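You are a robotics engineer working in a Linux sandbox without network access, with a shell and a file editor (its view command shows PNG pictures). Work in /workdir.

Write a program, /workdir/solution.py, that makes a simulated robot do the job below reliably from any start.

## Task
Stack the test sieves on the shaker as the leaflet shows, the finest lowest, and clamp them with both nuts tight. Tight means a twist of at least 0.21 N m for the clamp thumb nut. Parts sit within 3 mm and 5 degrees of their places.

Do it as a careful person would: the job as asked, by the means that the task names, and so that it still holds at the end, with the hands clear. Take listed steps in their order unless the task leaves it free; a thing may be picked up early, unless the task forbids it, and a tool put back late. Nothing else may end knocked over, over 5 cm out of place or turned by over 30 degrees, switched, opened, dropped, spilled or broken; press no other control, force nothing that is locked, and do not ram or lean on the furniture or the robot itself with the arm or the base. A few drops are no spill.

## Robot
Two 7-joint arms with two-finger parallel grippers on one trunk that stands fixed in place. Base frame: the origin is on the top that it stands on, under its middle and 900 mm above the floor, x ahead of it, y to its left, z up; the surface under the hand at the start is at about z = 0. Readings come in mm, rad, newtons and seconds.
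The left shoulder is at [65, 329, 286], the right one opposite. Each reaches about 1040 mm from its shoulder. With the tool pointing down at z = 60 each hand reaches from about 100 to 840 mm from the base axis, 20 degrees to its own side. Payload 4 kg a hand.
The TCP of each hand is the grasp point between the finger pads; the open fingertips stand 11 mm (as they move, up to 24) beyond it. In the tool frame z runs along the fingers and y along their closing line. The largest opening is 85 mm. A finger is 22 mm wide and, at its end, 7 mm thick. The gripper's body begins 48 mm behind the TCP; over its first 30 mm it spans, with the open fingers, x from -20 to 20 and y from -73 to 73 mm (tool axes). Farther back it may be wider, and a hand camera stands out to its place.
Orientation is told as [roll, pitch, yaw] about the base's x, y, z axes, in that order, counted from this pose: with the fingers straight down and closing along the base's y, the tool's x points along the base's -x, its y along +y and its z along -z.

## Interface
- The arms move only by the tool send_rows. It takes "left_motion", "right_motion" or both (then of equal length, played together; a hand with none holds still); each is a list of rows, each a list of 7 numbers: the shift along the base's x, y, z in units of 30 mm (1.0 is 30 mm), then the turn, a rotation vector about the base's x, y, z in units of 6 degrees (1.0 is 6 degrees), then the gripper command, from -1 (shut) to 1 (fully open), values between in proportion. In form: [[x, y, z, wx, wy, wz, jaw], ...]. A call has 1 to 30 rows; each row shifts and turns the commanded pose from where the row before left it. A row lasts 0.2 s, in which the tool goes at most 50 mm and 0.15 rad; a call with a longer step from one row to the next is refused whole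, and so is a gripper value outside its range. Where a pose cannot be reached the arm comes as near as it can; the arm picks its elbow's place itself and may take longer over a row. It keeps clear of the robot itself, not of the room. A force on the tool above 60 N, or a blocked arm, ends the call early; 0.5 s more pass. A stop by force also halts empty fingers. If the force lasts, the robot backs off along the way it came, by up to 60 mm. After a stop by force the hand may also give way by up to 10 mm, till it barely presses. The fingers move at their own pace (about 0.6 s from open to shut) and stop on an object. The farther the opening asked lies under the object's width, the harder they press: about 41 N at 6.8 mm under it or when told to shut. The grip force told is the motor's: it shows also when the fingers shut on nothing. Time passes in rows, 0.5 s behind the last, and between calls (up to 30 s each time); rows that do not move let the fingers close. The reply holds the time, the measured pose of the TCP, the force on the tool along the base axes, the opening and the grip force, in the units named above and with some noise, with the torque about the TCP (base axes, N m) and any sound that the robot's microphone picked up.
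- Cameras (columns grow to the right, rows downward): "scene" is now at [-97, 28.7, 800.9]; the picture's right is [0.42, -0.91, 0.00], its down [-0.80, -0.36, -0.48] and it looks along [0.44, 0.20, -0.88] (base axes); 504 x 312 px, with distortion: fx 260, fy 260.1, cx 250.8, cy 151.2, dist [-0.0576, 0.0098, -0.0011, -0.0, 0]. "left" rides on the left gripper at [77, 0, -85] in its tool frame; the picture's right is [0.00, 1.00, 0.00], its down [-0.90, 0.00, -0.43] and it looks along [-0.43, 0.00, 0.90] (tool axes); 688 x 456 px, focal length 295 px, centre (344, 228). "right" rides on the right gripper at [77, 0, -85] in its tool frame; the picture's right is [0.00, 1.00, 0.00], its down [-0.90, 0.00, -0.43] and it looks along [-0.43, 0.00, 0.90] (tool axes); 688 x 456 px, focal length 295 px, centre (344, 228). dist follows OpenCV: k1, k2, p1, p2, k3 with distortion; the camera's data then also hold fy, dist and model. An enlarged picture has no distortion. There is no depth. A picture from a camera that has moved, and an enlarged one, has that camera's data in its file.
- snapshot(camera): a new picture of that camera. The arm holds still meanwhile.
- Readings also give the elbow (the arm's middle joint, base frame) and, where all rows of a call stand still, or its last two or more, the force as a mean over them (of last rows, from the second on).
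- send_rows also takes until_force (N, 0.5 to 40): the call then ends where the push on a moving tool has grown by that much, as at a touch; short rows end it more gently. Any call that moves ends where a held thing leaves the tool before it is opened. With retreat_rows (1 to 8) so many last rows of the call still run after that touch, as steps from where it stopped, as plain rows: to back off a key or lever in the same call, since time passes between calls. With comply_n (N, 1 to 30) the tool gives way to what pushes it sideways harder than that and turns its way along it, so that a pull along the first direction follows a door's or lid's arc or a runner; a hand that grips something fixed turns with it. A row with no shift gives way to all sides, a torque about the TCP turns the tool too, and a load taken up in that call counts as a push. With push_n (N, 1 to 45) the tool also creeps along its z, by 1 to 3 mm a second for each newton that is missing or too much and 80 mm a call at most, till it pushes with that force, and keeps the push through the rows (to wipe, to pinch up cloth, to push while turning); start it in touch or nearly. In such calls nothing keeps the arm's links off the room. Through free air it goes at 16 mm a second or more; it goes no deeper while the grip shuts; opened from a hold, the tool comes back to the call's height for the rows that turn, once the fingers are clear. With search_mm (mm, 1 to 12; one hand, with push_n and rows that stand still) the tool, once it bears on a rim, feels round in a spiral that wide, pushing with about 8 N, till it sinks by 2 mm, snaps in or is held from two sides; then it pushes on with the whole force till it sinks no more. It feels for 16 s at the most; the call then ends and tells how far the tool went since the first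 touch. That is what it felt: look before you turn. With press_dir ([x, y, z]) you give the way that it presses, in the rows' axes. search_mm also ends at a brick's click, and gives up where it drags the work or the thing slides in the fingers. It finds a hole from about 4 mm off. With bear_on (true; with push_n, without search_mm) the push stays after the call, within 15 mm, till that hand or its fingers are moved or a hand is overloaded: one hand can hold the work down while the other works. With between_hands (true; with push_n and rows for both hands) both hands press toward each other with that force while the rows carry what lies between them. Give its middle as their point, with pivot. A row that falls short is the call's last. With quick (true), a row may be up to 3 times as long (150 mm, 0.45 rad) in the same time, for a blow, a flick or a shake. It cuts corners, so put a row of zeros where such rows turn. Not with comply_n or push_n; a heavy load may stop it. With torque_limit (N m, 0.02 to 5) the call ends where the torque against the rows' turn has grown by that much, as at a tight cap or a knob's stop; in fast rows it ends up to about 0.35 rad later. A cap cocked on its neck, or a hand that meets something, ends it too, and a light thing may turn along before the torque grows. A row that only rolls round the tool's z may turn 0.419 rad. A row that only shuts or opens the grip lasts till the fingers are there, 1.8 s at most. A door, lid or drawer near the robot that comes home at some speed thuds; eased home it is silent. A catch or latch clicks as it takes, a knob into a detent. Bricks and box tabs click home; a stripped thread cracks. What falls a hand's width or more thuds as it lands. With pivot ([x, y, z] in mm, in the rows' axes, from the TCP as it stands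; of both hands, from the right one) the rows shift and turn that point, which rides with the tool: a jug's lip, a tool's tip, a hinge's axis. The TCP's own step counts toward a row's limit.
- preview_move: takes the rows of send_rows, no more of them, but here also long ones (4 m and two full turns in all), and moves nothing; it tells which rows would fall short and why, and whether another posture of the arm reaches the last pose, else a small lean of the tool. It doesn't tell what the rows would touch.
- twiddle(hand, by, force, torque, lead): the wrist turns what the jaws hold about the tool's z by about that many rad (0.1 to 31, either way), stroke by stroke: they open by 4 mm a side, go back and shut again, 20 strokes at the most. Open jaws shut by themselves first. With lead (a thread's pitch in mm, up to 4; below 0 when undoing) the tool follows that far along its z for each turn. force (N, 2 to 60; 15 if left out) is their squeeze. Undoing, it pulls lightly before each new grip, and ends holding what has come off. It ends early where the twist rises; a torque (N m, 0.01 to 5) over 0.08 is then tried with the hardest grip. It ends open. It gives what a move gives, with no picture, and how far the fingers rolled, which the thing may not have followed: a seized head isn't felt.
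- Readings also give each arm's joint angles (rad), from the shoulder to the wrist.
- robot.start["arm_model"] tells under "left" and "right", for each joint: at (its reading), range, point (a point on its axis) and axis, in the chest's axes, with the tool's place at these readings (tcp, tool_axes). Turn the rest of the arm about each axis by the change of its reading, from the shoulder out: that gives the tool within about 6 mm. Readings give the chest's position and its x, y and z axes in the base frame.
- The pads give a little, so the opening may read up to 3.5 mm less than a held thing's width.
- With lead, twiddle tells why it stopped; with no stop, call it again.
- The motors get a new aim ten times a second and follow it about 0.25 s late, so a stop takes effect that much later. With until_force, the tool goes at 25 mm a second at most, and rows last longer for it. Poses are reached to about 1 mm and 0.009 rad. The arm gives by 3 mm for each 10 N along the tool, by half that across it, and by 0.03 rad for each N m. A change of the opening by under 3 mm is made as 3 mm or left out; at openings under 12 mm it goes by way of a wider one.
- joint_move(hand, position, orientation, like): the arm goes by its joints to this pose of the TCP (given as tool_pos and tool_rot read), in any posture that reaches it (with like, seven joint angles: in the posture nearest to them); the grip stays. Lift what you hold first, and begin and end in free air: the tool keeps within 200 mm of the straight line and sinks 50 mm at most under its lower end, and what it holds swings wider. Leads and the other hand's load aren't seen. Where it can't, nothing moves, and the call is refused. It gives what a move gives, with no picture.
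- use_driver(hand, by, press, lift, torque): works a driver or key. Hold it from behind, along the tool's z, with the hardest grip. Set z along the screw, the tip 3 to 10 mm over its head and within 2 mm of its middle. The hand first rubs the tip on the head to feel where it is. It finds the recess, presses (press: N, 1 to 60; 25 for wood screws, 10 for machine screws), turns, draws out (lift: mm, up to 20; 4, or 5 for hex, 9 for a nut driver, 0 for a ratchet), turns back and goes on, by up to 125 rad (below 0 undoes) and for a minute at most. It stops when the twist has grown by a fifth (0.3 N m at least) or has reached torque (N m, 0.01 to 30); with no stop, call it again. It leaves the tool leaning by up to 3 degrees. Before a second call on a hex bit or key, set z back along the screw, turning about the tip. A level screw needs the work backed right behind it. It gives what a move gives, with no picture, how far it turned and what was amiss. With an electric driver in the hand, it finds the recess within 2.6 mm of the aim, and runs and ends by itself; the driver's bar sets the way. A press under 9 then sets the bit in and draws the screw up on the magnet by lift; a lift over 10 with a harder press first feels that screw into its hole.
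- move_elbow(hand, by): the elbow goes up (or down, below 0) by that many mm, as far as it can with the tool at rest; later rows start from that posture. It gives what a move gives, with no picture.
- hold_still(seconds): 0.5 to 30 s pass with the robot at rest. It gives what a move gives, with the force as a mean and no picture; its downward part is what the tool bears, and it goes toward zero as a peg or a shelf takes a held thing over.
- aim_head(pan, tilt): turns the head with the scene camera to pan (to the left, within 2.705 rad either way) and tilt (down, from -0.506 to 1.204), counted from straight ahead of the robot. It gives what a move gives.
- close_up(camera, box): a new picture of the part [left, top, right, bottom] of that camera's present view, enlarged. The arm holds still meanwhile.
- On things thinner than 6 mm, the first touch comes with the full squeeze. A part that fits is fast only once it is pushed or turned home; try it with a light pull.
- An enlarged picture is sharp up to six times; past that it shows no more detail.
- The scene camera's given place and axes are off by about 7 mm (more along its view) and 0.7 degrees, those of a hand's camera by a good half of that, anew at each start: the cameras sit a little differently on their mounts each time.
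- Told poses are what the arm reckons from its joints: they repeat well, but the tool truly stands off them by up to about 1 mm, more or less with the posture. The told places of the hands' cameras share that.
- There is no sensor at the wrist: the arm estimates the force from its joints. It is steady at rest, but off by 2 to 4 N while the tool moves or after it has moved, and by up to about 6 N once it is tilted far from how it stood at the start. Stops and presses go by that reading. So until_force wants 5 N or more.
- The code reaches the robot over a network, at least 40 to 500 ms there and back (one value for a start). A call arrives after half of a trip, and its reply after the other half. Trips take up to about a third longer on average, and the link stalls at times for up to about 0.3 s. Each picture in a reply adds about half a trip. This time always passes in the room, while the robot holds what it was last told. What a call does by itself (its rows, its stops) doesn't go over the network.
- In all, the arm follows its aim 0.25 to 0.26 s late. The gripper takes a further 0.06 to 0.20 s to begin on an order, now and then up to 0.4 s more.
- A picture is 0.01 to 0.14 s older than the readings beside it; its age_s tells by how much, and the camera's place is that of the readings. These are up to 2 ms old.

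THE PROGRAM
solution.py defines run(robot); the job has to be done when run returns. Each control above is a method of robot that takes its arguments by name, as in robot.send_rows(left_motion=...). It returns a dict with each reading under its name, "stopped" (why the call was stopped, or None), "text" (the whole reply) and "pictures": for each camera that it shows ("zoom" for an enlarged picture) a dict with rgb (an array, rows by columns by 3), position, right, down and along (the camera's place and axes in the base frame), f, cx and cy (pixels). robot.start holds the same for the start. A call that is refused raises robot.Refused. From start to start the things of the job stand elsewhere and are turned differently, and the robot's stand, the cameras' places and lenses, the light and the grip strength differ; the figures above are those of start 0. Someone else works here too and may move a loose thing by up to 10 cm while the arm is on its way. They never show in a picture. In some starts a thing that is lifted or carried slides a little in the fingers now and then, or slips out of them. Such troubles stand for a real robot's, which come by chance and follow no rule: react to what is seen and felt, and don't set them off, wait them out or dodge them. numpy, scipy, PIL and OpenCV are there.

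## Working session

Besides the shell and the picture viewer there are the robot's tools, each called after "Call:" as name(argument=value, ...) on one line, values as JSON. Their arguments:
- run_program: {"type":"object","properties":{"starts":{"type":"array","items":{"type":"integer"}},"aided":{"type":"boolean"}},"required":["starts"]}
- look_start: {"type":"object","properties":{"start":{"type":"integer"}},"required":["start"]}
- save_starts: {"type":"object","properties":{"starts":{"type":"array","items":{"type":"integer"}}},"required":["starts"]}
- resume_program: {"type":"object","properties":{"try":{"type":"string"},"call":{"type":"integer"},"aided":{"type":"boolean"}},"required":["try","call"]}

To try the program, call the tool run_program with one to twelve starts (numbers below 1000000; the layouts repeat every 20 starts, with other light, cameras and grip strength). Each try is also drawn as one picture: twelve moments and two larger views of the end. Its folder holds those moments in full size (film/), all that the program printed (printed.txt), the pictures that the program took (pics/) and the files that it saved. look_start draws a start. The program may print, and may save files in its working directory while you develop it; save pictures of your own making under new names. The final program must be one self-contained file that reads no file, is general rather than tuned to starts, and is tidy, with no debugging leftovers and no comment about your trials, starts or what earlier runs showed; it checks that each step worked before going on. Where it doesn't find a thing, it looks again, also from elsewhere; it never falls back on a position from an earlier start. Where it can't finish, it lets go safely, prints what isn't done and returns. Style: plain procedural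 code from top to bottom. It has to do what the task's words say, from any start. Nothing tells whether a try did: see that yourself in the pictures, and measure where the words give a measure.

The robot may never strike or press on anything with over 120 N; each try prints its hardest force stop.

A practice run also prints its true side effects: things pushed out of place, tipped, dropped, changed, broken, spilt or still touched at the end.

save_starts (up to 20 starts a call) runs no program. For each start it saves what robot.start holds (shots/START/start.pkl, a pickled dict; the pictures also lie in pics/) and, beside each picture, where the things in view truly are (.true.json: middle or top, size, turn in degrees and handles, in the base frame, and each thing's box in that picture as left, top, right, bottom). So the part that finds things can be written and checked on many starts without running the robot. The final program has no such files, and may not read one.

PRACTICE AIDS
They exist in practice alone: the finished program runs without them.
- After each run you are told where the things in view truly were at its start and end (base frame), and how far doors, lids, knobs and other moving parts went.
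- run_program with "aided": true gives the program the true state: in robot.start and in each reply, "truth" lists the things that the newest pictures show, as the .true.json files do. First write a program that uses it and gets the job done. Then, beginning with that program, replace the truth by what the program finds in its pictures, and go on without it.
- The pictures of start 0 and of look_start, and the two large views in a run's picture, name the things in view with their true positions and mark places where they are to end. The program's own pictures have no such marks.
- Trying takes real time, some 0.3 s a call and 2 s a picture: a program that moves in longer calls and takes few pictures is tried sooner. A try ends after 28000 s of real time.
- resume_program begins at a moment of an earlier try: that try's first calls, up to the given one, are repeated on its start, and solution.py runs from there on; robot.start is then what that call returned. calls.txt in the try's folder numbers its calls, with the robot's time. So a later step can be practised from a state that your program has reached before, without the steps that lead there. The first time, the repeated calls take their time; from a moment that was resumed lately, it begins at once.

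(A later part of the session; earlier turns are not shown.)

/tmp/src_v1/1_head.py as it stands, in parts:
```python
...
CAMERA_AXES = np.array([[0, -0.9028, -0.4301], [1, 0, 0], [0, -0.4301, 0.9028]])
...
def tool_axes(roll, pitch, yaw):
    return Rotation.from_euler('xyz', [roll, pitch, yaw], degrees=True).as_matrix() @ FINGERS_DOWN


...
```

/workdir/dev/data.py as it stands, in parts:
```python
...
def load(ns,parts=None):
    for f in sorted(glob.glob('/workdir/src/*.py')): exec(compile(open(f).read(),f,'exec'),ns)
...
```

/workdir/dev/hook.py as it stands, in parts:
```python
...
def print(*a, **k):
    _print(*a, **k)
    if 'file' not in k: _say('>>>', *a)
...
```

```bash
cd /workdir && cat src/2_vision.py
```

```text
# ---------------------------------------------------------------- pictures

def make_view(picture, hand, opening):
    """A picture with its camera's data as told, and a mask of the pixels that the gripper leaves free."""
    u, _, vt = np.linalg.svd(np.transpose([picture['right'], picture['down'], picture['along']]))
    told = (u @ vt, np.array(picture['position'], float))
    tool = told[0] @ CAMERA_AXES.T
    rgb = np.asarray(picture['rgb'], np.float32)
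    return {'hand': hand, 'rgb': rgb, 'told': told, 'opening': opening, 'f': picture['f'],
            'centre': np.array([picture['cx'], picture['cy']]) - 0.5,
            'tool': (tool, told[1] - tool @ CAMERA_PLACE),
            'log': cv2.GaussianBlur(np.log(rgb + 25), (0, 0), 0.6 if picture['f'] < 500 else 1.2)}


def mount_view(view, mount):
    """Put the camera where it truly sits: mount is its shift and turn in its own axes."""
    axes, place = view['told']
    view['axes'], view['eye'] = axes @ turn(mount[3:]), place + axes @ mount[:3]
    view['free'] = np.ones(view['rgb'].shape[:2], np.uint8)
    for box in finger_boxes(view['opening']):
        pixels = project(view, grid(*box.T) @ view['tool'][0].T + view['tool'][1])
        cv2.fillConvexPoly(view['free'], cv2.convexHull(np.clip(pixels, -2e4, 2e4).astype(np.int32)), 0)
    view['free'] = cv2.erode(view['free'], np.ones((5, 5)), borderValue=0)
    return view


def project(view, points):
    local = (points - view['eye']) @ view['axes']
    return view['centre'] + view['f'] * local[..., :2] / np.maximum(local[..., 2:], 1.0)


def sample(image, pixels):
    return cv2.remap(image, np.atleast_3d(pixels.T).T.astype(np.float32), None, cv2.INTER_LINEAR)


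def shows(view, points):
    return sample(view['free'], project(view, np.reshape(points, (1, -1, 3))))[0] > 0


def plane(z, step, x=(-60, 720), y=(-620, 680)):
    """A level grid of points over the bench, rows along y."""
    xs, ys = np.meshgrid(np.arange(*x, step), np.arange(*y, step))
    return np.dstack([xs, ys, np.full(xs.shape, z)]).astype(float)


# ---------------------------------------------------------------- calibration

def features(view):
    """Features of the picture as seen from straight above: their rays in the camera's axes, and descriptors."""
    step = 1.1
    points = plane(10, step)
    pixels = project(view, points)
    top = cv2.remap(view['rgb'].mean(2).astype(np.uint8), pixels.astype(np.float32), None, cv2.INTER_CUBIC)
    sift = cv2.SIFT_create(1500, contrastThreshold=0.015)
    keys = sift.detect(top, sample(cv2.erode(view['free'], np.ones((15, 15))), pixels))
    keys = list({(round(key.pt[0]), round(key.pt[1])): key for key in keys}.values())
    for key in keys:
        key.angle = 0
    keys, descriptors = sift.compute(top, keys)
    places = points[0, 0] + np.array([[*key.pt, 0.25] for key in keys]) * step - 0.25 * step
    return unit((places - view['eye']) @ view['axes']), descriptors


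def ray_gaps(eyes, axes, first, second, ray1, ray2):
    """By how many radians matched rays miss each other, and how far along each of them that is."""
    a, b = np.einsum('nij,nj->ni', axes[first], ray1), np.einsum('nij,nj->ni', axes[second], ray2)
    normal, base = np.cross(a, b), eyes[second] - eyes[first]
    depths = [np.sum(np.cross(base, ray) * normal, 1) / np.sum(normal ** 2, 1) for ray in (b, a)]
    return np.sum(base * unit(normal), 1) / np.hypot(*depths), np.minimum(*depths)


def calibrate(views):
    """Each hand camera's shift and turn on its mount, such that rays to the same feature meet."""
    found = [features(mount_view(view, np.zeros(6))) for view in views]
    pairs = [(i, j, found[i][0][best.queryIdx], found[j][0][best.trainIdx])
             for i in range(len(views)) for j in range(i)
             for best, other in cv2.BFMatcher().knnMatch(found[i][1], found[j][1], k=2)
             if best.distance < 0.7 * other.distance]
    if len(pairs) < 200:
        raise Trouble('the pictures show too little to calibrate the cameras')
    pairs = [np.array(column) for column in zip(*pairs)]
    eyes, axes = np.array([view['eye'] for view in views]), np.array([view['axes'] for view in views])
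    gaps, depths = ray_gaps(eyes, axes, *pairs)
    pairs = [column[(abs(gaps) < 0.04) & (depths > 100) & (depths < 1000)] for column in pairs]
    owner = np.array([view['hand'] == 'left' for view in views], int)
    mount_spread, view_spread = np.repeat([5, 0.01], 3), np.repeat([0.3, 0.0007], 3)

    def misses(x):
        x = x.reshape(-1, 6)
        off = x[owner] * mount_spread + x[2:] * view_spread
        return 295 * ray_gaps(eyes + np.einsum('nij,nj->ni', axes, off[:, :3]), axes @ turn(off[:, 3:]), *pairs)[0]

    x = np.zeros(6 * (2 + len(views)))
    for scale in (3, 3, 1.5, 0.7, 0.5, 0.5, 0.5):
        miss = misses(x)
        slopes = np.array([misses(x + step) - miss for step in 1e-3 * np.eye(len(x))]) / 1e-3
        weighted = slopes / (scale ** 2 + miss ** 2)
        x -= np.linalg.solve(weighted @ slopes.T + np.eye(len(x)), weighted @ miss + x)
    return {'right': x[:6] * mount_spread, 'left': x[6:12] * mount_spread}


# ---------------------------------------------------------------- fitting shapes to edges

def doubled_angles(image):
    """Cosine and sine of twice the direction of the edge at each pixel; near zero where there is none."""
    dy, dx = np.gradient(image, axis=(0, 1))
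    xx, yy, xy = (dx * dx).mean(2), (dy * dy).mean(2), (dx * dy).mean(2)
    return np.dstack([yy - xx, -2 * xy]) / (xx + yy + 0.04 ** 2)[..., None]


def edge_field(view, point, scale, half):
    """The picture as from a camera aimed at the point, scale mm to a pixel: that camera's axes, and the
    edges' directions as doubled angles."""
    along = unit(point - view['eye'])
    right = unit(np.cross(view['axes'][:, 1], along))
    axes = np.c_[right, np.cross(along, right), along]
    finer = view['f'] * scale / np.linalg.norm(point - view['eye'])
    steps = np.arange(-half, half + 1) * scale
    pixels = project(view, point + steps[None, :, None] * axes[:, 0] + steps[:, None, None] * axes[:, 1])
    image = sample(cv2.GaussianBlur(view['log'], (0, 0), 0.4 * finer) if finer > 1.5 else view['log'], pixels)
    free = cv2.erode(sample(view['free'], pixels), np.ones((3, 3))).astype(np.float32)
    field = doubled_angles(image) * free[..., None]
    return axes, cv2.GaussianBlur(field, (0, 0), 0.6)


def spot(shape, point, turns, shifts, views, count=4):
    """The first turn, and those unlike it that match the pictures' edges best, each with its best shift."""
    half = 24
    scale = shape['size'] / (half - 4)
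    reach = int(np.ceil(np.linalg.norm(shifts, axis=1).max() / scale))
    total = np.zeros((len(turns), len(shifts))) - 1e-3 * np.linalg.norm(shifts, axis=1)
    for view in views:
        axes, field = edge_field(view, point, scale, half + reach)
        points, tangents, seen = outline(shape, (view['eye'] - point) @ turns)
        to_camera = np.swapaxes(turns, 1, 2) @ axes
        local, tangents = points @ to_camera, tangents @ to_camera
        depth = np.linalg.norm(point - view['eye'])
        cells = np.rint(local[..., :2] * depth / (depth + local[..., 2:]) / scale).astype(int)
        cells = np.clip(cells + half, 0, 2 * half)
        line = (tangents[..., 0] + 1j * tangents[..., 1]) ** 2 * seen
        line = line / np.sqrt(abs(line) + 1e-6)
        line = line / np.sqrt(abs(line).sum(1, keepdims=True))
        templates = np.zeros((len(turns), 2, 2 * half + 1, 2 * half + 1), np.float32)
        for channel, part in enumerate((line.real, line.imag)):
            np.add.at(templates, (np.arange(len(turns))[:, None], channel, cells[..., 1], cells[..., 0]), part)
        patches = sliding_window_view(field, (2 * half + 1, 2 * half + 1), (0, 1))
        response = templates.reshape(len(turns), -1) @ patches.reshape((2 * reach + 1) ** 2, -1).T
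        moved = np.rint(shifts @ axes[:, :2] / scale).astype(int) + reach
        total += response[:, moved[:, 1] * (2 * reach + 1) + moved[:, 0]]
    best, chosen, axis = total.max(1), {0}, turns[:, :, 0 if shape is BAR else 2]
    for _ in range(count):
        chosen.add(best.argmax())
        best[angle(axis, axis[best.argmax()]) < 20] = -np.inf
    return [(turns[k], point + shifts[total[k].argmax()]) for k in sorted(chosen)]


def find_edges(shape, pose, view, reach):
    """Seek each visible edge point up to reach mm to either side. Gives the points (in the part's axes), the
    normals of the planes through the eye in which the edges were found, and how clear the edges are."""
    R, t = pose
    points, tangents, seen = outline(shape, (view['eye'] - t)[None] @ R)
    world, along = points[0] @ R.T + t, tangents @ R.T
    across = np.cross(unit(world - view['eye']), along)
    keep = seen[0] & shows(view, world) & (np.linalg.norm(across, axis=1) > 0.3)
    if not keep.any():
        return np.zeros((0, 3)), np.zeros((0, 3)), np.zeros(0)
    world, along, across = world[keep], along[keep], unit(across[keep])
    pixel = np.linalg.norm(t - view['eye']) / view['f']
    blur = max(0.7 * pixel, reach / 5)
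    steps = span(reach + blur, blur / 2)
    line = world[:, None] + steps[:, None] * across[:, None]
    profiles = np.array([sample(view['log'], project(view, line + k * 1.5 * blur * along[:, None])) for k in (-1, 0, 1)])
    slopes = profiles[:, :, 4:] - profiles[:, :, :-4]
    # A true edge rises alike at neighbouring points; a mesh or a grain does not.
    steady = np.mean(uniform_filter1d(slopes.mean(0), 3, 0) ** 2, 2)
    strength = steady / (uniform_filter1d(np.mean(slopes ** 2, (0, 3)), 3, 0) + 0.05 ** 2)
    contrast, steps = np.sqrt(steady), steps[2:-2]
    peak = np.zeros(contrast.shape, bool)
    peak[:, 1:-1] = (contrast[:, 1:-1] >= contrast[:, :-2]) & (contrast[:, 1:-1] > contrast[:, 2:])
    peak &= sample(view['free'], project(view, line)).all(1)[:, None]
    merit = peak * strength * contrast / (contrast + 0.1) * np.exp(-(steps / reach) ** 2)
    k, rows = np.clip(merit.argmax(1), 1, len(steps) - 2), np.arange(len(world))
    before, at, after = contrast[rows, k - 1], contrast[rows, k], contrast[rows, k + 1]
    offset = steps[k] + (steps[1] - steps[0]) * np.clip((after - before) / (2 * (2 * at - before - after) + 1e-9), -1, 1)
    normals = unit(np.cross(world + offset[:, None] * across - view['eye'], along))
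    return points[0][keep], normals, (strength * peak)[rows, k]


def best_of(fits):
    return max(fits, key=lambda found: found[1])


def fit(shape, pose, views, reach=3.0, spread=(10, 10, 10, 20, 20, 20), frame=np.eye(3)):
    """Move a pose till the shape's edges lie on those in the pictures; also gives how well they then do (0 to 1).

    spread tells how far the given pose may be off, along and about the frame's axes (mm, degrees).
    """
    R, t = pose
    stiffness = np.kron(np.eye(2), frame) / np.r_[spread[:3], np.radians(spread[3:])]
    stiffness = stiffness @ stiffness.T
    for width in np.geomspace(reach, 0.7, 7):
        found = []
        for view in views:
            pixel = np.linalg.norm(t - view['eye']) / view['f']
            points, normals, strength = find_edges(shape, (R, t), view, max(width, 1.3 * pixel))
            found.append(np.c_[points, normals, normals @ view['eye'], strength, 0 * strength + 0.3 * pixel + 0.2])
        found = np.vstack(found)
        points, normals, (level, strength, noise) = found[:, :3], found[:, 3:6], found[:, 6:].T
        for _ in range(3):
            miss = np.sum(normals * (points @ R.T + t), 1) - level
            slopes = np.c_[normals, np.cross(points @ R.T, normals)]
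            weighted = slopes.T * 0.3 * strength / (np.maximum(noise, width / 3) ** 2 + miss ** 2)
            drift = np.r_[t - pose[1], Rotation.from_matrix(R @ pose[0].T).as_rotvec()]
            step = -np.linalg.solve(weighted @ slopes + stiffness, weighted @ miss + stiffness @ drift)
            R, t = turn(step[3:]) @ R, t + step[:3]
    support = np.sum(strength * np.exp(-(miss / noise) ** 2 / 2))
    return (R, t), support / np.sqrt((len(miss) + 10) * len(views) * 0.6 * len(shape['points']))
```

```bash
cd /workdir && cat src/3_find.py && cat dev/hook.py dev/mk.sh dev/trace.py dev/rec.py && ls runs
```

```text
# ---------------------------------------------------------------- finding things

MAP_STEP = 2.0


def top_view(views, paint, z):
    """The mean over the views of paint(view, pixels) on a level plane; zero where under two views see it."""
    points = plane(z, MAP_STEP)
    total, count = 0.0, 0.0
    for view in views:
        pixels = project(view, points)
        free = cv2.erode(sample(view['free'], pixels), np.ones((3, 3))).astype(np.float32)
        total, count = total + free * paint(view, pixels), count + free
    return np.where(count >= 2, total / np.maximum(count, 1), 0)


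def kernel_cells(radius):
    steps = span(np.ceil(radius / MAP_STEP) * MAP_STEP, MAP_STEP)
    return np.meshgrid(steps, steps)


def peaks(score, count, apart):
    """Indices of the highest places of a map, at least so many mm apart."""
    score, found = score.copy(), []
    for _ in range(count):
        found.append(np.unravel_index(score.argmax(), score.shape))
        cv2.circle(score, [int(k) for k in found[-1][::-1]], int(apart / MAP_STEP), -1e9, -1)
    return found


def rectangles(top, length, width, z, count=1):
    """Poses of the rectangles on a top view that stand out most from a band round them."""
    x, y = kernel_cells(np.hypot(length, width) / 2 + 25)
    best, best_yaw = np.full(top.shape, -1e9), np.zeros(top.shape)
    for yaw in np.arange(0, 180, min(4, 600 / length)):
        cos, sin = np.cos(np.radians(yaw)), np.sin(np.radians(yaw))
        beyond = np.maximum(abs(x * cos + y * sin) - length / 2, abs(y * cos - x * sin) - width / 2)
        within, around = (beyond < 0) & (beyond > -25), (beyond > 0) & (beyond < 25)
        score = cv2.filter2D(top.astype(np.float32), -1, within / within.sum() - around / around.sum())
        best_yaw[score > best] = yaw
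        best = np.maximum(best, score)
    return [(yawed(best_yaw[k]), plane(z, MAP_STEP)[k]) for k in peaks(best, count, length / 2)]


def roundness(views, radius, z):
    """A top view of how well the edges round each place run in a circle of about this radius."""
    def paint(view, pixels):
        field = doubled_angles(sample(cv2.GaussianBlur(view['log'], (0, 0), 0.5), pixels))
        return field[..., 0] + 1j * field[..., 1]

    field = top_view(views, paint, z)
    x, y = kernel_cells(radius + 12)
    ring = np.exp(-((np.hypot(x, y) - radius + 1) / 5) ** 2)
    ring = ring / ring.sum() * np.exp(2j * np.arctan2(x, -y))
    return cv2.filter2D(field.real, -1, ring.real) + cv2.filter2D(field.imag, -1, ring.imag)


def beyond_board(board, points):
    """How far outside the board's outline the points lie; below zero over it."""
    return (abs((points - board[1]) @ board[0])[..., :2] - np.array(BOARD_SIZE) / 2).max(-1)


def ground(board, points):
    return BOARD_TOP * (beyond_board(board, points) < 0)


def find_board(views):
    """The board is the grey rectangle on the wood."""
    def paint(view, pixels):
        return np.clip(0.8 - sample(view['log'][..., 0] - view['log'][..., 2], pixels), 0, 0.7)

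    return rectangles(top_view(views, paint, BOARD_TOP), *BOARD_SIZE, BOARD_TOP)[0]


def board_white(views, board):
    """The colour in which these views show the board."""
    spots = grid(span(300, 10), span(120, 10), [0]) @ board[0].T + board[1]
    return np.median(np.vstack([sample(view['rgb'], project(view, spots[None]))[0][shows(view, spots)]
                                for view in views]), 0)


def colours(view, pixels):
    """Hue, saturation and value at these pixels, with the board as white."""
    rgb = sample(view['rgb'], pixels) / view['white']
    return np.moveaxis(cv2.cvtColor(rgb, cv2.COLOR_RGB2HSV), -1, 0)


def tint(name, view, pixels):
    """Which of these pixels have the colour that marks the named thing."""
    hue, saturation, value = colours(view, pixels)
    if name in SIEVE_HUES:
        warm = 10 < SIEVE_HUES[name] < 60
        return (abs((hue - SIEVE_HUES[name] + 180) % 360 - 180) < (7 if warm else 13)) & (saturation > (0.58 if warm else 0.4))
    if name in NUTS:
        return (hue < 65) & ((hue > 37.5) & (saturation > 0.3) | (hue > 31) & (saturation > 0.6))
    if name == 'shaker':
        return (abs(hue - 214) < 15) & (abs(saturation - 0.26) < 0.14)
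    if name == 'pan':
        return (saturation < 0.22) & (value > 0.45)
    return (saturation < 0.35) & (value < 0.55)


def best_views(views, point, count=6):
    around = point + grid([-15, 15], [-15, 15], [0])
    return sorted((view for view in views if shows(view, around).all()),
                  key=lambda view: np.linalg.norm(view['eye'] - point))[:count]


def body(shape, pose, step=4.0):
    """Points that fill a thing."""
    points = grid(*[np.linspace(-half, half, int(2 * half / step) + 2) for half in abs(shape['points']).max(0)])
    return np.vstack([points[inside(shape, points, -0.1)], shape['points']]) @ pose[0].T + pose[1]


def likeness(name, pose, views):
    """From 0 to 1: how well the colour at this pose suits the named thing."""
    knob = grid(span(6, 3), span(6, 3), [8]) @ pose[0].T + pose[1]
    points = knob if name == 'lid' else body(shape_of(name), pose)
    share = np.mean(np.concatenate([tint(name, view, project(view, points[None]))[0][shows(view, points)]
                                    for view in views] + [[0]]))
    return np.interp(share, {'pan': (0.5, 0.75), 'bar': (0.2, 0.6), 'lid': (0.3, 0.8)}.get(name, (0.05, 0.2)), (0, 1))


def oddness(shape, pose, board):
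    """How unlike a thing at rest a pose is: off the ground or in it, propped up by nothing, or overturned."""
    points = shape['points'] @ pose[0].T + pose[1]
    gap = abs((points[:, 2] - ground(board, points)).min())
    tilt = angle(pose[0][:, 2], UP)
    askew = min(tilt, abs(tilt - 90), 180 - tilt) * (abs(beyond_board(board, pose[1])) > shape['size'])
    return (np.clip(gap - 2.5, 0, 8) * 0.012 + np.clip(askew - 6, 0, 12) * 0.008
            + 0.05 * (tilt > 60) + 0.12 * (tilt > 120))


def locate(shape, point, views, board, within):
    """The pose of a thing that rests within so many mm of the point, and how well it fits."""
    turns = yawed(np.arange(0, 180, 3)) if shape is BAR else aligning(UP, directions(15))
    steps = span(within, shape['size'] / 22)
    standing = np.array([0, BOARD_TOP]) - shape['points'][:, 2].min() - point[2]
    starts = spot(shape, point, turns, grid(steps, steps, steps), views)
    if shape is not BAR and abs(standing).min() < 20:
        starts += spot(shape, point, turns[:1], grid(steps, steps, standing), views, 0)
    fits = [fit(shape, pose, views, 2.5, (10, 10, 10, 0.3 if shape is BAR else 20, 20, 20), pose[0]) for pose in starts]
    return best_of((pose, quality - oddness(shape, pose, board)) for pose, quality in fits)


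def find_shaker(views, board):
    top = top_view(views, lambda view, pixels: tint('shaker', view, pixels), 46)
    pose = rectangles(top * (beyond_board(board, plane(46, MAP_STEP)) < 60), 160, 100, 46)[0]
    return fit(SHAKER, pose, best_views(views, pose[1], 10), 6, (5, 5, 1, 0.1, 0.1, 5))


def footprints(things, margin):
    """A top view that is 0 under these things and within the margin of them, else 1."""
    cells = plane(0, MAP_STEP)
    free = np.ones(cells.shape[:2], np.float32)
    for name, pose in things.items():
        filled = (body(shape_of(name), pose)[:, :2] - cells[0, 0, :2]) / MAP_STEP
        cv2.fillConvexPoly(free, cv2.convexHull(np.rint(filled).astype(np.int32)), 0)
    return cv2.erode(free, (np.hypot(*kernel_cells(margin)) <= margin).astype(np.uint8))


def likely_places(name, views, level, allowed):
    """Where on a level the colour and the outline of the named thing show most."""
    z, radius = (level + 5, 15) if name in NUTS else (level + 16, 29)
    top = top_view(views, lambda view, pixels: tint(name, view, pixels), z) * allowed
    if name == 'bar':
        return [pose[1] for pose in rectangles(top, 148, 26, z, 2)]
    disc = np.hypot(*kernel_cells(radius)) < radius
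    share = cv2.filter2D(top, -1, disc / disc.sum()) / (0.6 if name == 'pan' else 0.12)
    score = roundness(views, radius, z) * allowed * np.clip(share, 0.2, 1)
    return [plane(z, MAP_STEP)[k] for k in peaks(score, 3 if name in SIEVE_HUES else 5, radius)]


def find_thing(name, views, board, points, known, wrong):
    """The pose near one of the points that suits a thing best, leaving out the known things and the places
    found wrong before; None if none suits it."""
    shape, best, best_merit = shape_of(name), None, 0.12
    for point in points:
        near = best_views(views, point)
        if len(near) >= 2:
            pose, quality = locate(shape, point, near, board, 12)
            merit = (quality * max(likeness(name, pose, near), 0.0 if name in SIEVE_HUES else 0.4)
                     - np.clip(beyond_board(board, pose[1]) - 75, 0, 200) / 1000
                     - sum(0.12 for place in wrong if np.linalg.norm(place - pose[1]) < 12))
            if merit > best_merit and not any(np.linalg.norm(other[1] - pose[1]) < 15 for other in known.values()):
                best, best_merit = pose, merit
    return best


def clutter(views, board, known):
    """Heights of whatever else stands on the bench: the space through which no view sees bare ground."""
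    cells = plane(0, 3 * MAP_STEP)
    heights, standing = np.zeros(cells.shape[:2], np.float32), np.ones(cells.shape[:2], bool)
    for z in range(10, 260, 16):
        points = cells + z * UP
        for view in views:
            pixels = project(view, points)
            hue, saturation, value = colours(view, pixels)
            hits = points + (points - view['eye']) * (z - BOARD_TOP) / (view['eye'][2] - z)
            bare = np.where(beyond_board(board, hits) < 0, saturation < 0.2,
                            (abs(hue - 33) < 9) & (saturation > 0.2) & (saturation < 0.62))
            standing &= ~(bare & (value > 0.55) & (sample(view['free'], pixels) > 0))
        heights[standing] = z
    heights = cv2.resize(heights, plane(0, MAP_STEP).shape[1::-1], interpolation=cv2.INTER_NEAREST)
    heights *= footprints(known, 12) * (beyond_board(board, plane(0, MAP_STEP)) > 8)
    heights = cv2.morphologyEx(heights, cv2.MORPH_OPEN, np.ones((7, 7)))
    # Clear glass shows the ground through it, so allow for more than is seen.
    return np.minimum(cv2.dilate(heights, (np.hypot(*kernel_cells(12)) <= 12).astype(np.uint8)) * 1.8, 270)




# ================= dev hook (practice only)
import pickle as _pk, time as _tm, traceback as _tb
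np.set_printoptions(precision=1, suppress=True, linewidth=200)
_D = {'truth': None, 'fits': [], 'tiles': [], 'rec': [], 'views': []}
_log = open('log.txt', 'w'); _calls = open('moves.txt', 'w')
_KIND = {'pan': 'catch pan', 'lid': 'sieve lid', 'bar': 'clamp bar', 'first nut': 'clamp thumb nut', 'second nut': 'clamp thumb nut', 'shaker': 'sieve shaker'}
def _say(*a):
    print('%6.0f' % _D['w']['reply']['time'] if 'w' in _D else '', *a, file=_log, flush=True)
_print = print
def print(*a, **k):
    _print(*a, **k)
    if 'file' not in k: _say('>>>', *a)
class _Robot:
    def __init__(s, r): s.r = r; s.start = r.start; s.Refused = r.Refused
    def __getattr__(s, n):
        def call(**k):
            if _D.get('calls', 0) >= STOP_AT: raise SystemExit
            try: out = getattr(s.r, n)(**k)
            except s.Refused as e:
                _print('refused', n, k, e, file=_calls, flush=True); raise
            _D['calls'] = _D.get('calls', 0) + 1
            if 'left_tool_pos' in out:
                h = k.get('hand') or ('left' if 'left_motion' in k else 'right' if 'right_motion' in k else _D.get('h', 'right')); _D['h'] = h
                m = np.array(k.get(h + '_motion', np.zeros((0, 7))))
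                _print('c%d %.1f' % (_D['calls'], out['time']), n, h, '%dx' % len(m), m[:, :3].sum(0) * 30 if len(m) else np.array(k.get('position', [])), k.get('until_force', ''), '->', np.array(out[h + '_tool_pos']), np.degrees(out[h + '_tool_rot']), 'F', np.array(out[h + '_contact_force']), 'o', out[h + '_opening'], 'q', ' '.join('%.2f' % a for a in out[h + '_joint angles']), (out['stopped'] or '')[:90], file=_calls, flush=True)
            if n == 'twiddle' and _D['truth']:
                c = np.array(_D['shaker']['centre'][:2]); T = s.r.snapshot(camera='scene')['truth']
                _say('   stack', ' '.join('%s%d:%d,%d' % (x['name'].split()[-1][0], x['centre'][2], *(np.array(x['centre'][:2]) - c)) for x in sorted(T, key=lambda x: x['centre'][2]) if np.linalg.norm(np.array(x['centre'][:2]) - c) < 10 and x['name'] != 'sieve shaker'))
            if out.get('truth'):
                _D['truth'] = out['truth']
                for x in out['truth']:
                    if x['name'] == 'sieve shaker': _D['shaker'] = x
            if n == 'twiddle' or 'search_mm' in k:
                h = k.get('hand') or ('left' if 'left_motion' in k else 'right')
                _say('   ' + n, (out.get('stopped') or '')[-75:][:60], out[h + '_tool_pos'], out[h + '_contact_force'], out[h + '_torque'], {a: b for a, b in out.items() if not a.startswith(('left', 'right', 'chest', 'head', 'text', 'pic', 'truth', 'time', 'stopped'))})
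            elif out.get('stopped') and 'until_force' not in k: _say('   stopped', out['stopped'])
            if 'sound' in out and out['sound']: _say('   sound', out['sound'])
            return out
        return call
def _true(name, t):
    c = [x for x in _D['truth'] or [] if x['name'] == _KIND.get(name, 'test sieve')]
    if not c: return ''
    x = min(c, key=lambda x: np.linalg.norm(t - x['centre']))
    return 'err %s true tilt %s' % (t - x['centre'], x.get('tilt', 0))
def _seat(name, t):
    x = _D.get('shaker')
    if not x: return ''
    c = [np.array(x['centre'])[:2] + s * 58 * yawed(x['yaw'])[:2, 0] for s in ((-1, 1) if name in NUTS else (0,))]
    return 'err %s' % min((t[:2] - p for p in c), key=np.linalg.norm)
def _tile(shape, pose, v, label, size=200):
    R, t = pose
    c = np.array(v['rgb'].shape[1::-1]) / 2; s = v['rgb'].shape[0] / 2 * 1.1; k = 2 * s / size
    im = cv2.warpAffine(cv2.GaussianBlur(v['rgb'], (0, 0), 0.9), np.array([[k, 0, c[0] - s], [0, k, c[1] - s]]), (size, size), flags=cv2.WARP_INVERSE_MAP | cv2.INTER_LINEAR).clip(0, 255).astype(np.uint8)
    P, _, seen = outline(shape, (v['eye'] - t)[None] @ R); W = (P[0] @ R.T + t)[seen[0]]
    for u, ok in zip((project(v, W) - c + s) / k, shows(v, W)):
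        if ok and 0 <= u[0] < size - 1 and 0 <= u[1] < size - 1: im[int(round(u[1])), int(round(u[0]))] = (0, 255, 0); im[int(round(u[1])), int(round(u[0])) - 1] = (0, 255, 0)
    cv2.putText(im, label, (2, 12), 0, 0.4, (0, 0, 0), 3); cv2.putText(im, label, (2, 12), 0, 0.4, (255, 255, 0), 1)
    _D['tiles'].append(im)
def _pack(v):
    d = {k: x for k, x in v.items() if k not in ('rgb', 'log', 'free')}
    d['png'] = cv2.imencode('.webp', v['rgb'].astype(np.uint8), [cv2.IMWRITE_WEBP_QUALITY, 97])[1]; d['truth'] = _D['truth']
    return d
_fit, _look, _run = fit, look, run
def fit(shape, pose, views, *a):
    r = _fit(shape, pose, views, *a); _D['fits'].append((r[1], r[0], shape, views)); return r
def look(w, *a):
    v = _look(w, *a); _D['views'].append(_pack(v)); return v
def _state(w):
    return _pk.loads(_pk.dumps({k: x for k, x in w.items() if k not in ('robot', 'reply', 'lens', 'clutter')}))
def _wrap(fn, named, draw=True):
    f = globals()[fn]
    def g(w, *a):
        _D['w'] = w; name = named(w, *a); before = _state(w); n0 = len(_D['views']); _D['fits'] = []; res = None; c0 = _D.get('calls', 0)
        try:
            res = f(w, *a); return res
        finally:
            msg = ''
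            if draw and _D['fits']:
                q, pose, shape, views = max(_D['fits'], key=lambda x: x[0])
                if fn == 'inspect' and res: pose = res
                msg = 'q %.2f at %s tilt %.1f %s' % (q, pose[1], angle(pose[0][:, 2], UP), _true(name, pose[1]) if fn != 'measure_seat' else _seat(name, pose[1]))
                for v in views: _tile(shape, pose, v, '%d %s %s %.2f' % (len(_D['rec']), fn[-5:], name[:4], q))
                if w['held'] and fn in ('measure_held', 'pick'): msg += ' held %s lean %.1f open %.1f' % (w['held']['pose'][1], angle(w['held']['pose'][0][:, 2], -UP), opening_of(w, w['held']['hand']))
                _D['rec'].append({'fn': fn, 'name': name, 'args': a, 'w': before, 'views': _D['views'][n0:], 'pose': pose, 'q': q})
                msg = '#%d ' % (len(_D['rec']) - 1) + msg
            if fn == 'survey':
                _D['surveys'] = _D.get('surveys', []) + [{'views': _D['views'][n0:], 'w': _state(w), 'clutter': w.get('clutter')}]
                msg = ' | '.join('%s %s %.0f' % (n[:4], p[1].round(), angle(p[0][:, 2], UP)) for n, p in w['things'].items())
            if fn == 'plan_grasp' and res: msg = '%s slant %.0f lean %.0f' % (res['hand'], angle(res['grasp'][0][:, 2], -UP), angle(res['grasp'][0][:, 2], -a[1][0][:, 2]))
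            if fn == 'lower_into': msg = '%s above %s F %s' % (res, w['held'] and (compose(tool_pose(w, w['held']['hand']), w['held']['pose'])[1] - a[0][1]), np.array(w['reply'][before['held']['hand'] + '_contact_force']))
            if fn == 'straighten': msg = 'left %s' % (w['held'] and compose(tool_pose(w, a[0]), w['held']['pose'])[1] - a[1][1])
            if fn == 'plan_placing': msg = 'ok' if res else 'none'
            _say('c%d' % _D.get('calls', 0), fn, name, msg); _D['fits'] = []
    globals()[fn] = g
_held = lambda w, *a: w['held']['name']
for _n, _m, _d in (('inspect', lambda w, n, *a: n, 1), ('pick', lambda w, n: n, 1), ('measure_held', _held, 1), ('measure_seat', lambda w, h, n, *a: n, 1),
                   ('measure_stack', lambda *a: 'stack', 1), ('straighten', _held, 0), ('sight_seated', lambda w, h, n, *a: n, 1), ('survey', lambda w, *a: '', 0), ('plan_grasp', lambda w, n, *a: n, 0), ('lower_into', _held, 0),
                   ('plan_placing', _held, 0), ('set_down', _held, 0), ('turn_nut', lambda w, *a: '', 0)):
    _wrap(_n, _m, _d)
if SKIP_NUTS:
    def retighten(w, name): w['tight'].append(name)
    def screw_on(w, hand, name, seat):
        R = w['aim'][hand][0]; w['jaw'][hand] = 44
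        glide(w, hand, (aligning(R[:, 2], -UP) @ R, seat[1] + UP * (fingertip(30) - 2.5)), 5)
        w['way_back'][hand] = [(w['aim'][hand][0], np.r_[seat[1][:2], SAFE_HEIGHT])]
        home = np.r_[seat[1][:2], TIGHT_NUT_HEIGHT]; sight_seated(w, hand, name, (seat[0], home)); w['nuts'][name] = hand, home
_sl = sight_level
def sight_level(shape, *a):
    r = _sl(shape, *a)
    if shape is SIEVE: _D['fits'] = _D['fits'][-9:]
    return r
if OFFSET:
    _ms = measure_seat
    def measure_seat(w, hand, name, seat):
        R, t = _ms(w, hand, name, seat); _D['k'] = _D.get('k', 0) + 1
        return R, t + yawed(137 * _D['k']) @ [OFFSET, 0, 0]
def run(robot):
    try:
        _run(_Robot(robot))
    except SystemExit:
        pass
    except Exception:
        _say(_tb.format_exc()); raise
    finally:
        T = _D['tiles']
        for i in range(0, len(T), 40):
            t = T[i:i + 40]; t = t + [np.zeros_like(t[0])] * (-len(t) % 8)
            cv2.imwrite('sheet%d.jpg' % (i // 40), np.vstack([np.hstack(t[j:j + 8]) for j in range(0, len(t), 8)])[..., ::-1], [cv2.IMWRITE_JPEG_QUALITY, 93])
        _pk.dump({'rec': _D['rec'], 'surveys': _D.get('surveys')}, open('rec.pkl', 'wb'))
# usage: mk.sh final | full | skip
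cd /workdir; cat src/*.py > solution.py
[ $1 = full ] && { echo "SKIP_NUTS, OFFSET, STOP_AT = False, ${2:-0}, ${3:-99999}"; cat dev/hook.py; } >> solution.py
[ $1 = skip ] && { echo "SKIP_NUTS, OFFSET, STOP_AT = True, ${2:-0}, ${3:-99999}"; cat dev/hook.py; } >> solution.py
python3 -c "import ast;ast.parse(open('solution.py').read())"; wc -l solution.py
import pickle,sys,numpy as np
for d in sys.argv[1:]:
    R=pickle.load(open(d+'/rec.pkl','rb'))['rec']; print(d); last=None
    for i,r in enumerate(R):
        if r['name'] not in ('lid','bar','first nut','second nut') or not r['views']: continue
        T=r['views'][-1]['truth']; sh=[x for x in T if x['name']=='sieve shaker']
        if not sh: continue
        c=np.array(sh[0]['centre'][:2])
        row=' '.join('%s%d:%d,%d'%(x['name'].split()[-1][0],x['centre'][2],*(np.array(x['centre'][:2])-c)) for x in sorted(T,key=lambda x:x['centre'][2]) if np.linalg.norm(np.array(x['centre'][:2])-c)<10 and x['name']!='sieve shaker' and x['centre'][2]<225)
        if row!=last: print(' ',i,r['fn'][-6:],r['name'],row)
        last=row
import sys; sys.path.insert(0,'/workdir/dev')
from data import *
import cv2
KIND={'pan':'catch pan','lid':'sieve lid','bar':'clamp bar','first nut':'clamp thumb nut','second nut':'clamp thumb nut','shaker':'sieve shaker'}
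def unpack(ns,d):
    v=dict(d); v['rgb']=cv2.imdecode(d['png'],1).astype(np.float32)
    v['log']=cv2.GaussianBlur(np.log(v['rgb']+25),(0,0),0.6 if v['f']<500 else 1.2)
    m=np.r_[v['told'][0].T@(v['eye']-v['told'][1]),ns['Rotation'].from_matrix(v['told'][0].T@v['axes']).as_rotvec()]
    return ns['mount_view'](v,m)
def true_of(name,t,truth):
    c=[x for x in truth or [] if x['name']==KIND.get(name,'test sieve')]
    return min(c,key=lambda x:np.linalg.norm(t-x['centre'])) if c else None
def big(ns,shape,pose,v,size=400,dots=True):
    R,t=pose; s=v['rgb'].shape[0]/2; c=np.array(v['rgb'].shape[1::-1])/2; k=2*s/size
    im=cv2.warpAffine(v['rgb'],np.array([[k,0,c[0]-s],[0,k,c[1]-s]]),(size,size),flags=cv2.WARP_INVERSE_MAP|cv2.INTER_CUBIC).clip(0,255).astype(np.uint8)
    P,_,seen=ns['outline'](shape,(v['eye']-t)[None]@R); W=(P[0]@R.T+t)[seen[0]]
    if dots:
        for u,ok in zip((ns['project'](v,W)-c+s)/k,ns['shows'](v,W)):
            if ok: cv2.circle(im,(int(round(u[0])),int(round(u[1]))),1,(0,255,0),-1)
    return im
002_start2
003_start2
004_start2
005_start2
006_start0
006_start2
007_start2
008_start2
009_start2
010_start20
010_start21
010_start23
010_start24
010_start25
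010_start26
010_start27
010_start31
010_start32
010_start35
010_start38
010_start39
011_start20
011_start23
011_start38
012_start20
013_start20
014_start40
014_start41
014_start42
014_start43
014_start44
014_start45
014_start46
014_start47
014_start48
014_start49
015_start51
015_start58
016_start60
016_start61
016_start63
016_start66
017_start66
018_start62
018_start64
018_start65
018_start67
018_start68
018_start69
018_start70
018_start71
018_start72
018_start73
019_start73
```

```bash
cd /workdir && sed -n 105,125p runs/019_start73/moves.txt | cut -c1-260; echo; sed -n 190,212p runs/019_start73/moves.txt | cut -c1-260; echo; cat runs/019_start73/log.txt | cut -c1-200 | tail -60
```

```text
c131 251.0 joint_move left 0x [356.3 279.2 330.1]  -> [356.3 279.9 330.1] [-13.1  19.1  53.6] F [ 1.9 -0.6 -2.4] o 85.2 q -0.04 0.01 0.20 1.86 -0.40 1.40 2.50 
c132 253.4 joint_move left 0x [290.8 426.1 330. ]  -> [290.6 426.  330.2] [ 0. 20. 90.] F [-0.7  1.9 -3.2] o 85.2 q -0.29 -0.00 0.43 1.85 -0.26 1.53 2.34 
c133 254.5 hold_still left 0x []  -> [290.9 425.8 330.2] [ 0. 20. 90.] F [-0.7  1.8 -3.1] o 85.2 q -0.29 -0.00 0.43 1.85 -0.26 1.53 2.34 
c135 258.1 joint_move left 0x [280.4 345.9 332.6]  -> [280.4 345.9 332.6] [  9.3   4.8 112.9] F [-0.7  0.6 -0.7] o 85.2 q -0.19 -0.11 0.04 1.89 -0.11 1.50 1.42 
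c136 261.4 joint_move left 0x [258.3 288.8 335.1]  -> [258.2 288.3 335.1] [ -0.1  -4.5 135.3] F [-1.7  1.  -1.7] o 85.2 q 0.23 -0.21 -0.02 1.95 0.04 1.47 0.52 
c137 264.8 joint_move left 0x [236.  242.9 337.6]  -> [235.9 242.8 337.2] [ -9.5   4.9 157.3] F [ 0.3  1.4 -3. ] o 85.2 q 0.73 -0.31 -0.01 2.03 0.18 1.41 -0.38 
c138 268.2 joint_move left 0x [210.8 196.1 340. ]  -> [211.1 196.1 340.2] [ -0.2  20.  179.8] F [ 1.2  1.3 -2.4] o 85.2 q 1.27 -0.41 0.02 2.11 0.35 1.35 -1.31 
c139 269.3 hold_still left 0x []  -> [211.1 196.2 340.1] [ -0.2  20.  179.8] F [ 1.2  1.2 -2.4] o 85.2 q 1.27 -0.41 0.02 2.11 0.35 1.35 -1.31 
c141 271.0 joint_move left 0x [234.4 152.8 340.1]  -> [234.8 152.9 340.1] [-13.   15.2 179.2] F [-0.7  0.8  0.4] o 85.2 q 1.24 -0.10 0.04 1.91 0.33 1.46 -1.28 
c142 272.5 joint_move left 0x [260.8 106.1 340. ]  -> [260.9 106.3 340. ] [-25.   10.  179.9] F [-0.7  1.6 -2.2] o 85.2 q 1.22 0.20 0.07 1.64 0.31 1.65 -1.22 
c143 273.6 hold_still left 0x []  -> [260.6 106.4 340.1] [-24.9  10.1 179.9] F [-0.6  1.6 -2.1] o 85.2 q 1.22 0.19 0.06 1.64 0.31 1.65 -1.22 
c145 277.6 joint_move left 0x [310.8 216.1 340. ]  -> [310.5 215.9 339.8] [  0.1  19.8 -90.1] F [-1.1  0.2 -2. ] o 85.2 q 0.81 0.06 0.10 1.75 0.26 1.56 -2.31 
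c146 278.7 hold_still left 0x []  -> [310.5 215.7 339.8] [  0.1  19.9 -90.2] F [-1.2  0.3 -2.1] o 85.2 q 0.81 0.06 0.10 1.75 0.26 1.56 -2.31 
c148 280.9 joint_move left 0x [310.8 186.1 340. ]  -> [310.8 186.1 339.9] [  0.1  -9.8 -90.1] F [ 0.   2.5 -1.3] o 85.2 q 0.36 -0.10 0.01 1.86 -0.16 1.32 -1.88 
c149 282.0 hold_still left 0x []  -> [310.9 186.1 339.9] [  0.1  -9.8 -90.1] F [ 0.2  2.6 -1.4] o 85.2 q 0.36 -0.10 0.01 1.86 -0.16 1.32 -1.88 
c151 283.3 send_rows right 1x [0. 0. 0.]  -> [ 140.5 -599.8  369.7] [ -0.1  -0.2 150.1] F [1.  2.  1.3] o 85.2 q -1.24 -0.07 0.04 1.73 0.00 1.49 0.76 
c152 286.6 joint_move left 0x [345.2 352.2 350. ]  -> [345.1 352.5 349.3] [   5.    -4.  -110.2] F [0.9 1.5 0.3] o 85.2 q -0.18 -0.09 0.02 1.81 -0.10 1.38 -1.01 
c153 289.9 joint_move left 0x [280.6 508.  360. ]  -> [280.2 508.2 359.9] [   3.5    0.7 -129.9] F [ 1.5  1.1 -1.3] o 85.2 q -0.74 -0.08 0.01 1.77 -0.06 1.44 -0.12 
c154 293.3 joint_move left 0x [140. 600. 370.]  -> [139.4 600.1 370. ] [  -0.2   -0.1 -149.9] F [ 2.7  2.5 -2.2] o 85.2 q -1.21 -0.08 0.07 1.73 0.01 1.49 0.75 
c155 294.3 hold_still left 0x []  -> [139.9 599.7 370.1] [  -0.2   -0.1 -149.9] F [ 2.4  2.5 -2.3] o 85.2 q -1.21 -0.08 0.07 1.73 0.01 1.49 0.75 
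c156 297.8 joint_move right 0x [ 303.8 -528.8  356.5]  -> [ 304.  -528.6  356.1] [  -6.4    1.7 -141.9] F [0.6 0.8 1.4] o 85.2 q -0.74 0.08 -0.01 1.62 -0.05 1.54 1.41 


   107 c64 survey  200  [439. 154.  25.] 1 | 400  [ 323. -121.   25.] 1 | 600  [260. 317.  24.] 3 | 800  [ 216. -139.   26.] 3 | 1000 [325. 165.  26.] 2 | 1200 [ 310. -292.   21.] 25 | bar [250.  29. 
   107 c64 plan_grasp pan right slant 2 lean 0
   161 c77 inspect pan #0 q 0.47 at [ 439.6 -221.    25. ] tilt 0.0 err [-0.4  0.   0. ] true tilt 0
   161 c77 plan_grasp pan right slant 0 lean 0
   174 c85 pick pan #1 q 0.56 at [ 439.7 -220.5   24.6] tilt 0.4 err [  -0.3   -0.5 -289.4] true tilt 0 held [ 0.7 -0.  16.6] lean 0.2 open 58.0
   174 c86 measure_held pan #2 q 0.45 at [ 439.4 -220.2  313.4] tilt 0.4 err [-0.6  0.8 -0.6] true tilt 0 held [ 0.7 -0.2 17. ] lean 0.5 open 58.0
   174 c86 plan_placing pan ok
   184 c91 measure_seat pan #3 q 0.42 at [367.   12.3  44.6] tilt 0.0 err [ 0.  -0.7]
   184 c92 measure_held pan #4 q 0.44 at [305.6  59.2 277.9] tilt 0.4 err [ 0.6 -0.8 -0.1] true tilt 1 held [ 0.7 -0.3 16.9] lean 0.3 open 58.0
   189 c95 measure_held pan #5 q 0.47 at [367.3  12.5  84.5] tilt 0.2 err [ 0.3 -0.5 -0.5] true tilt 0 held [ 0.8 -0.2 16.8] lean 0.1 open 58.0
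   194 c97 lower_into pan True above [0.2 0.3 0. ] F [-0.4  0.4  1.9]
   198 c100 sight_seated pan #6 q 0.63 at [366.9  12.6  58.2] tilt 0.8 err [-0.1 -0.4 -0.8] true tilt 0
   203 c103 plan_grasp 200 um sieve left slant 1 lean 0
   226 c117 inspect 200 um sieve #7 q 0.76 at [439.  154.6  25. ] tilt 0.0 err [-0.  -0.4  0. ] true tilt 0
   226 c117 plan_grasp 200 um sieve left slant 0 lean 0
   233 c120 pick 200 um sieve 
   233 >>> Trouble: the fingers touched something on the way to the 200 um sieve
   341 c184 survey  200  [438. 154.  24.] 4 | 400  [ 323. -121.   25.] 1 | 600  [260. 317.  25.] 1 | 800  [ 216. -139.   26.] 2 | 1000 [325. 165.  26.] 0 | 1200 [ 310. -292.   21.] 25 | bar [250.  29.
   341 c184 plan_grasp 200 um sieve left slant 4 lean 0
   400 c199 inspect 200 um sieve #8 q 0.72 at [438.6 154.4  25. ] tilt 0.0 err [-0.4 -0.6  0. ] true tilt 0
   400 c199 plan_grasp 200 um sieve left slant 0 lean 0
   410 c206 pick 200 um sieve #9 q 0.67 at [438.3 154.1  24.5] tilt 0.2 err [-1.7 -0.9 -0.5] true tilt 0
   410 >>> Trouble: the left arm fell short of its aim
   413 c208 plan_grasp 200 um sieve right slant 0 lean 0
   426 c212 inspect 200 um sieve 
   426 c212 pick 200 um sieve 
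```

```bash
cd /workdir && cat dev/data.py && python3 - <<'E'
import pickle,numpy as np,glob
np.set_printoptions(precision=2,suppress=True,linewidth=200)
exec(open('src/1_head.py').read())
for f in sorted(glob.glob('shots/*/start.pkl'))[:24]:
    s=pickle.load(open(f,'rb'))
    row=f
    for h in ('left','right'):
        p=s['pictures'][h]; R=tool_axes(*np.degrees(s[h+'_tool_rot'])); t=np.array(s[h+'_tool_pos'])
        A=np.transpose([p['right'],p['down'],p['along']])
        row+=' %s %s %s'%(h,(np.array(p['position'])-t)@R, np.degrees(Rotation.from_matrix(CAMERA_AXES.T@R.T@A).as_rotvec()))
    print(row)
E
```

```text
import sys,glob,pickle,json,time,os
import numpy as np
np.set_printoptions(precision=2,suppress=True,linewidth=190)
def load(ns,parts=None):
    for f in sorted(glob.glob('/workdir/src/*.py')): exec(compile(open(f).read(),f,'exec'),ns)
NAMES=['shaker','pan','200 um sieve','400 um sieve','600 um sieve','800 um sieve','1000 um sieve','1200 um sieve','lid','bar','first nut','second nut']
def truth12(L):
    best=max([p['truth'] for p in L if p.get('truth')],key=lambda t:sum(x['name'] in('sieve shaker','catch pan','test sieve','sieve lid','clamp bar','clamp thumb nut') for x in t))
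    return dict(zip(NAMES,best[:12]))
def survey_views(ns,run):
    L=pickle.load(open(run+'/out.pkl','rb'))
    V=[ns['make_view'](p,p['cam'],p['opening']) for p in L]
    f=run+'/mount.pkl'
    if not os.path.exists(f): pickle.dump(ns['calibrate'](V),open(f,'wb'))
    m=pickle.load(open(f,'rb'))
    return [ns['mount_view'](v,m[v['hand']]) for v in V],truth12(L),L
def overlay(ns,shape,pose,v,size=240,pad=1.3):
    cv2=ns['cv2']; R,t=pose
    c=ns['project'](v,t); s=shape['size']*pad*v['f']/((t-v['eye'])@v['axes'][:,2]); k=2*s/size
    im=cv2.warpAffine(v['rgb'],np.array([[k,0,c[0]-s],[0,k,c[1]-s]]),(size,size),flags=cv2.WARP_INVERSE_MAP|cv2.INTER_CUBIC).clip(0,255).astype(np.uint8)
    P,_,seen=ns['outline'](shape,(v['eye']-t)[None]@R); W=P[0]@R.T+t
    for u,ok in zip((ns['project'](v,W[seen[0]])-c+s)/k,ns['shows'](v,W[seen[0]])): cv2.circle(im,(int(round(u[0])),int(round(u[1]))),1,(0,255,0) if ok else (255,0,0),-1)
    return im
def sheet(ims,cols,name='/tmp/m.png'):
    import cv2
    ims=list(ims)+[np.zeros_like(ims[0])]*(-len(ims)%cols)
    cv2.imwrite(name,np.vstack([np.hstack(ims[i:i+cols]) for i in range(0,len(ims),cols)])[...,::-1])
shots/0/start.pkl left [ 76.6    0.44 -84.3 ] [ 0.02 -0.03  0.1 ] right [ 76.53   0.09 -83.55] [ 0.05 -0.05  0.13]
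shots/1/start.pkl left [ 77.4  -0.1 -84.5] [-0.02  0.07  0.02] right [ 76.7  -0.1 -83.8] [-0.06  0.08  0.05]
shots/10/start.pkl left [ 76.5    0.28 -84.3 ] [-0.09  0.04  0.04] right [ 76.7    0.22 -83.5 ] [-0.01  0.04  0.03]
shots/11/start.pkl left [ 76.1   0.3 -84.6] [-0.09 -0.01 -0.01] right [ 76.73   0.2  -83.75] [-0.01 -0.05  0.  ]
shots/12/start.pkl left [ 76.55  -0.6  -84.37] [-0.04  0.08  0.06] right [ 76.43  -0.13 -83.65] [ 0.04 -0.03 -0.04]
shots/13/start.pkl left [ 76.5    0.23 -84.3 ] [-0.03 -0.    0.04] right [ 76.6  -0.2 -84. ] [-0.03 -0.04  0.04]
shots/14/start.pkl left [ 75.9   -0.17 -84.5 ] [ 0.07  0.02 -0.06] right [ 77.     0.05 -83.6 ] [ 0.03  0.02 -0.08]
shots/15/start.pkl left [ 77.13   0.45 -84.25] [ 0.09 -0.08  0.08] right [ 76.9    0.05 -83.9 ] [ 0.07 -0.09  0.07]
shots/16/start.pkl left [ 76.23  -0.45 -84.35] [ 0.04  0.02 -0.03] right [ 76.8   0.1 -83.8] [-0.03  0.07 -0.05]
shots/17/start.pkl left [ 77.3   0.2 -84.4] [-0.02  0.02 -0.02] right [ 76.93   0.22 -83.95] [ 0.02 -0.06 -0.03]
shots/18/start.pkl left [ 76.13  -0.26 -84.55] [0.04 0.17 0.04] right [ 76.6   0.2 -84. ] [ 0.04  0.15 -0.02]
shots/19/start.pkl left [ 76.27   0.55 -83.95] [ 0.03  0.07 -0.02] right [ 76.7   0.4 -83.7] [ 0.02  0.09 -0.03]
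shots/2/start.pkl left [ 77.3    0.27 -84.5 ] [ 0.03 -0.09 -0.04] right [ 77.     0.25 -83.7 ] [ 0.02 -0.05  0.04]
shots/3/start.pkl left [ 77.4   0.8 -84.1] [-0.04  0.12 -0.03] right [ 76.9   0.2 -83.3] [-0.08  0.12  0.02]
shots/4/start.pkl left [ 77.6   0.3 -84.2] [ 0.08 -0.04  0.04] right [ 76.9   0.  -83.9] [0.12 0.01 0.02]
shots/5/start.pkl left [ 77.8   0.1 -84.5] [-0.04  0.02  0.02] right [ 76.9   0.1 -84. ] [-0.03 -0.02  0.06]
shots/6/start.pkl left [ 76.47  -0.73 -84.25] [ 0.01  0.01 -0.1 ] right [ 77.1  -0.2 -83.6] [-0.06  0.03 -0.12]
shots/7/start.pkl left [ 76.77   0.5  -84.45] [-0.05 -0.02 -0.  ] right [ 76.6  -0.1 -83.9] [-0.03 -0.04 -0.04]
shots/8/start.pkl left [ 77.6   -0.44 -84.1 ] [-0.06 -0.   -0.02] right [ 77.37   0.27 -83.65] [-0.07 -0.04  0.01]
shots/9/start.pkl left [ 76.4    0.53 -83.6 ] [0.02 0.03 0.06] right [ 76.73   0.14 -83.95] [0.09 0.   0.05]
```

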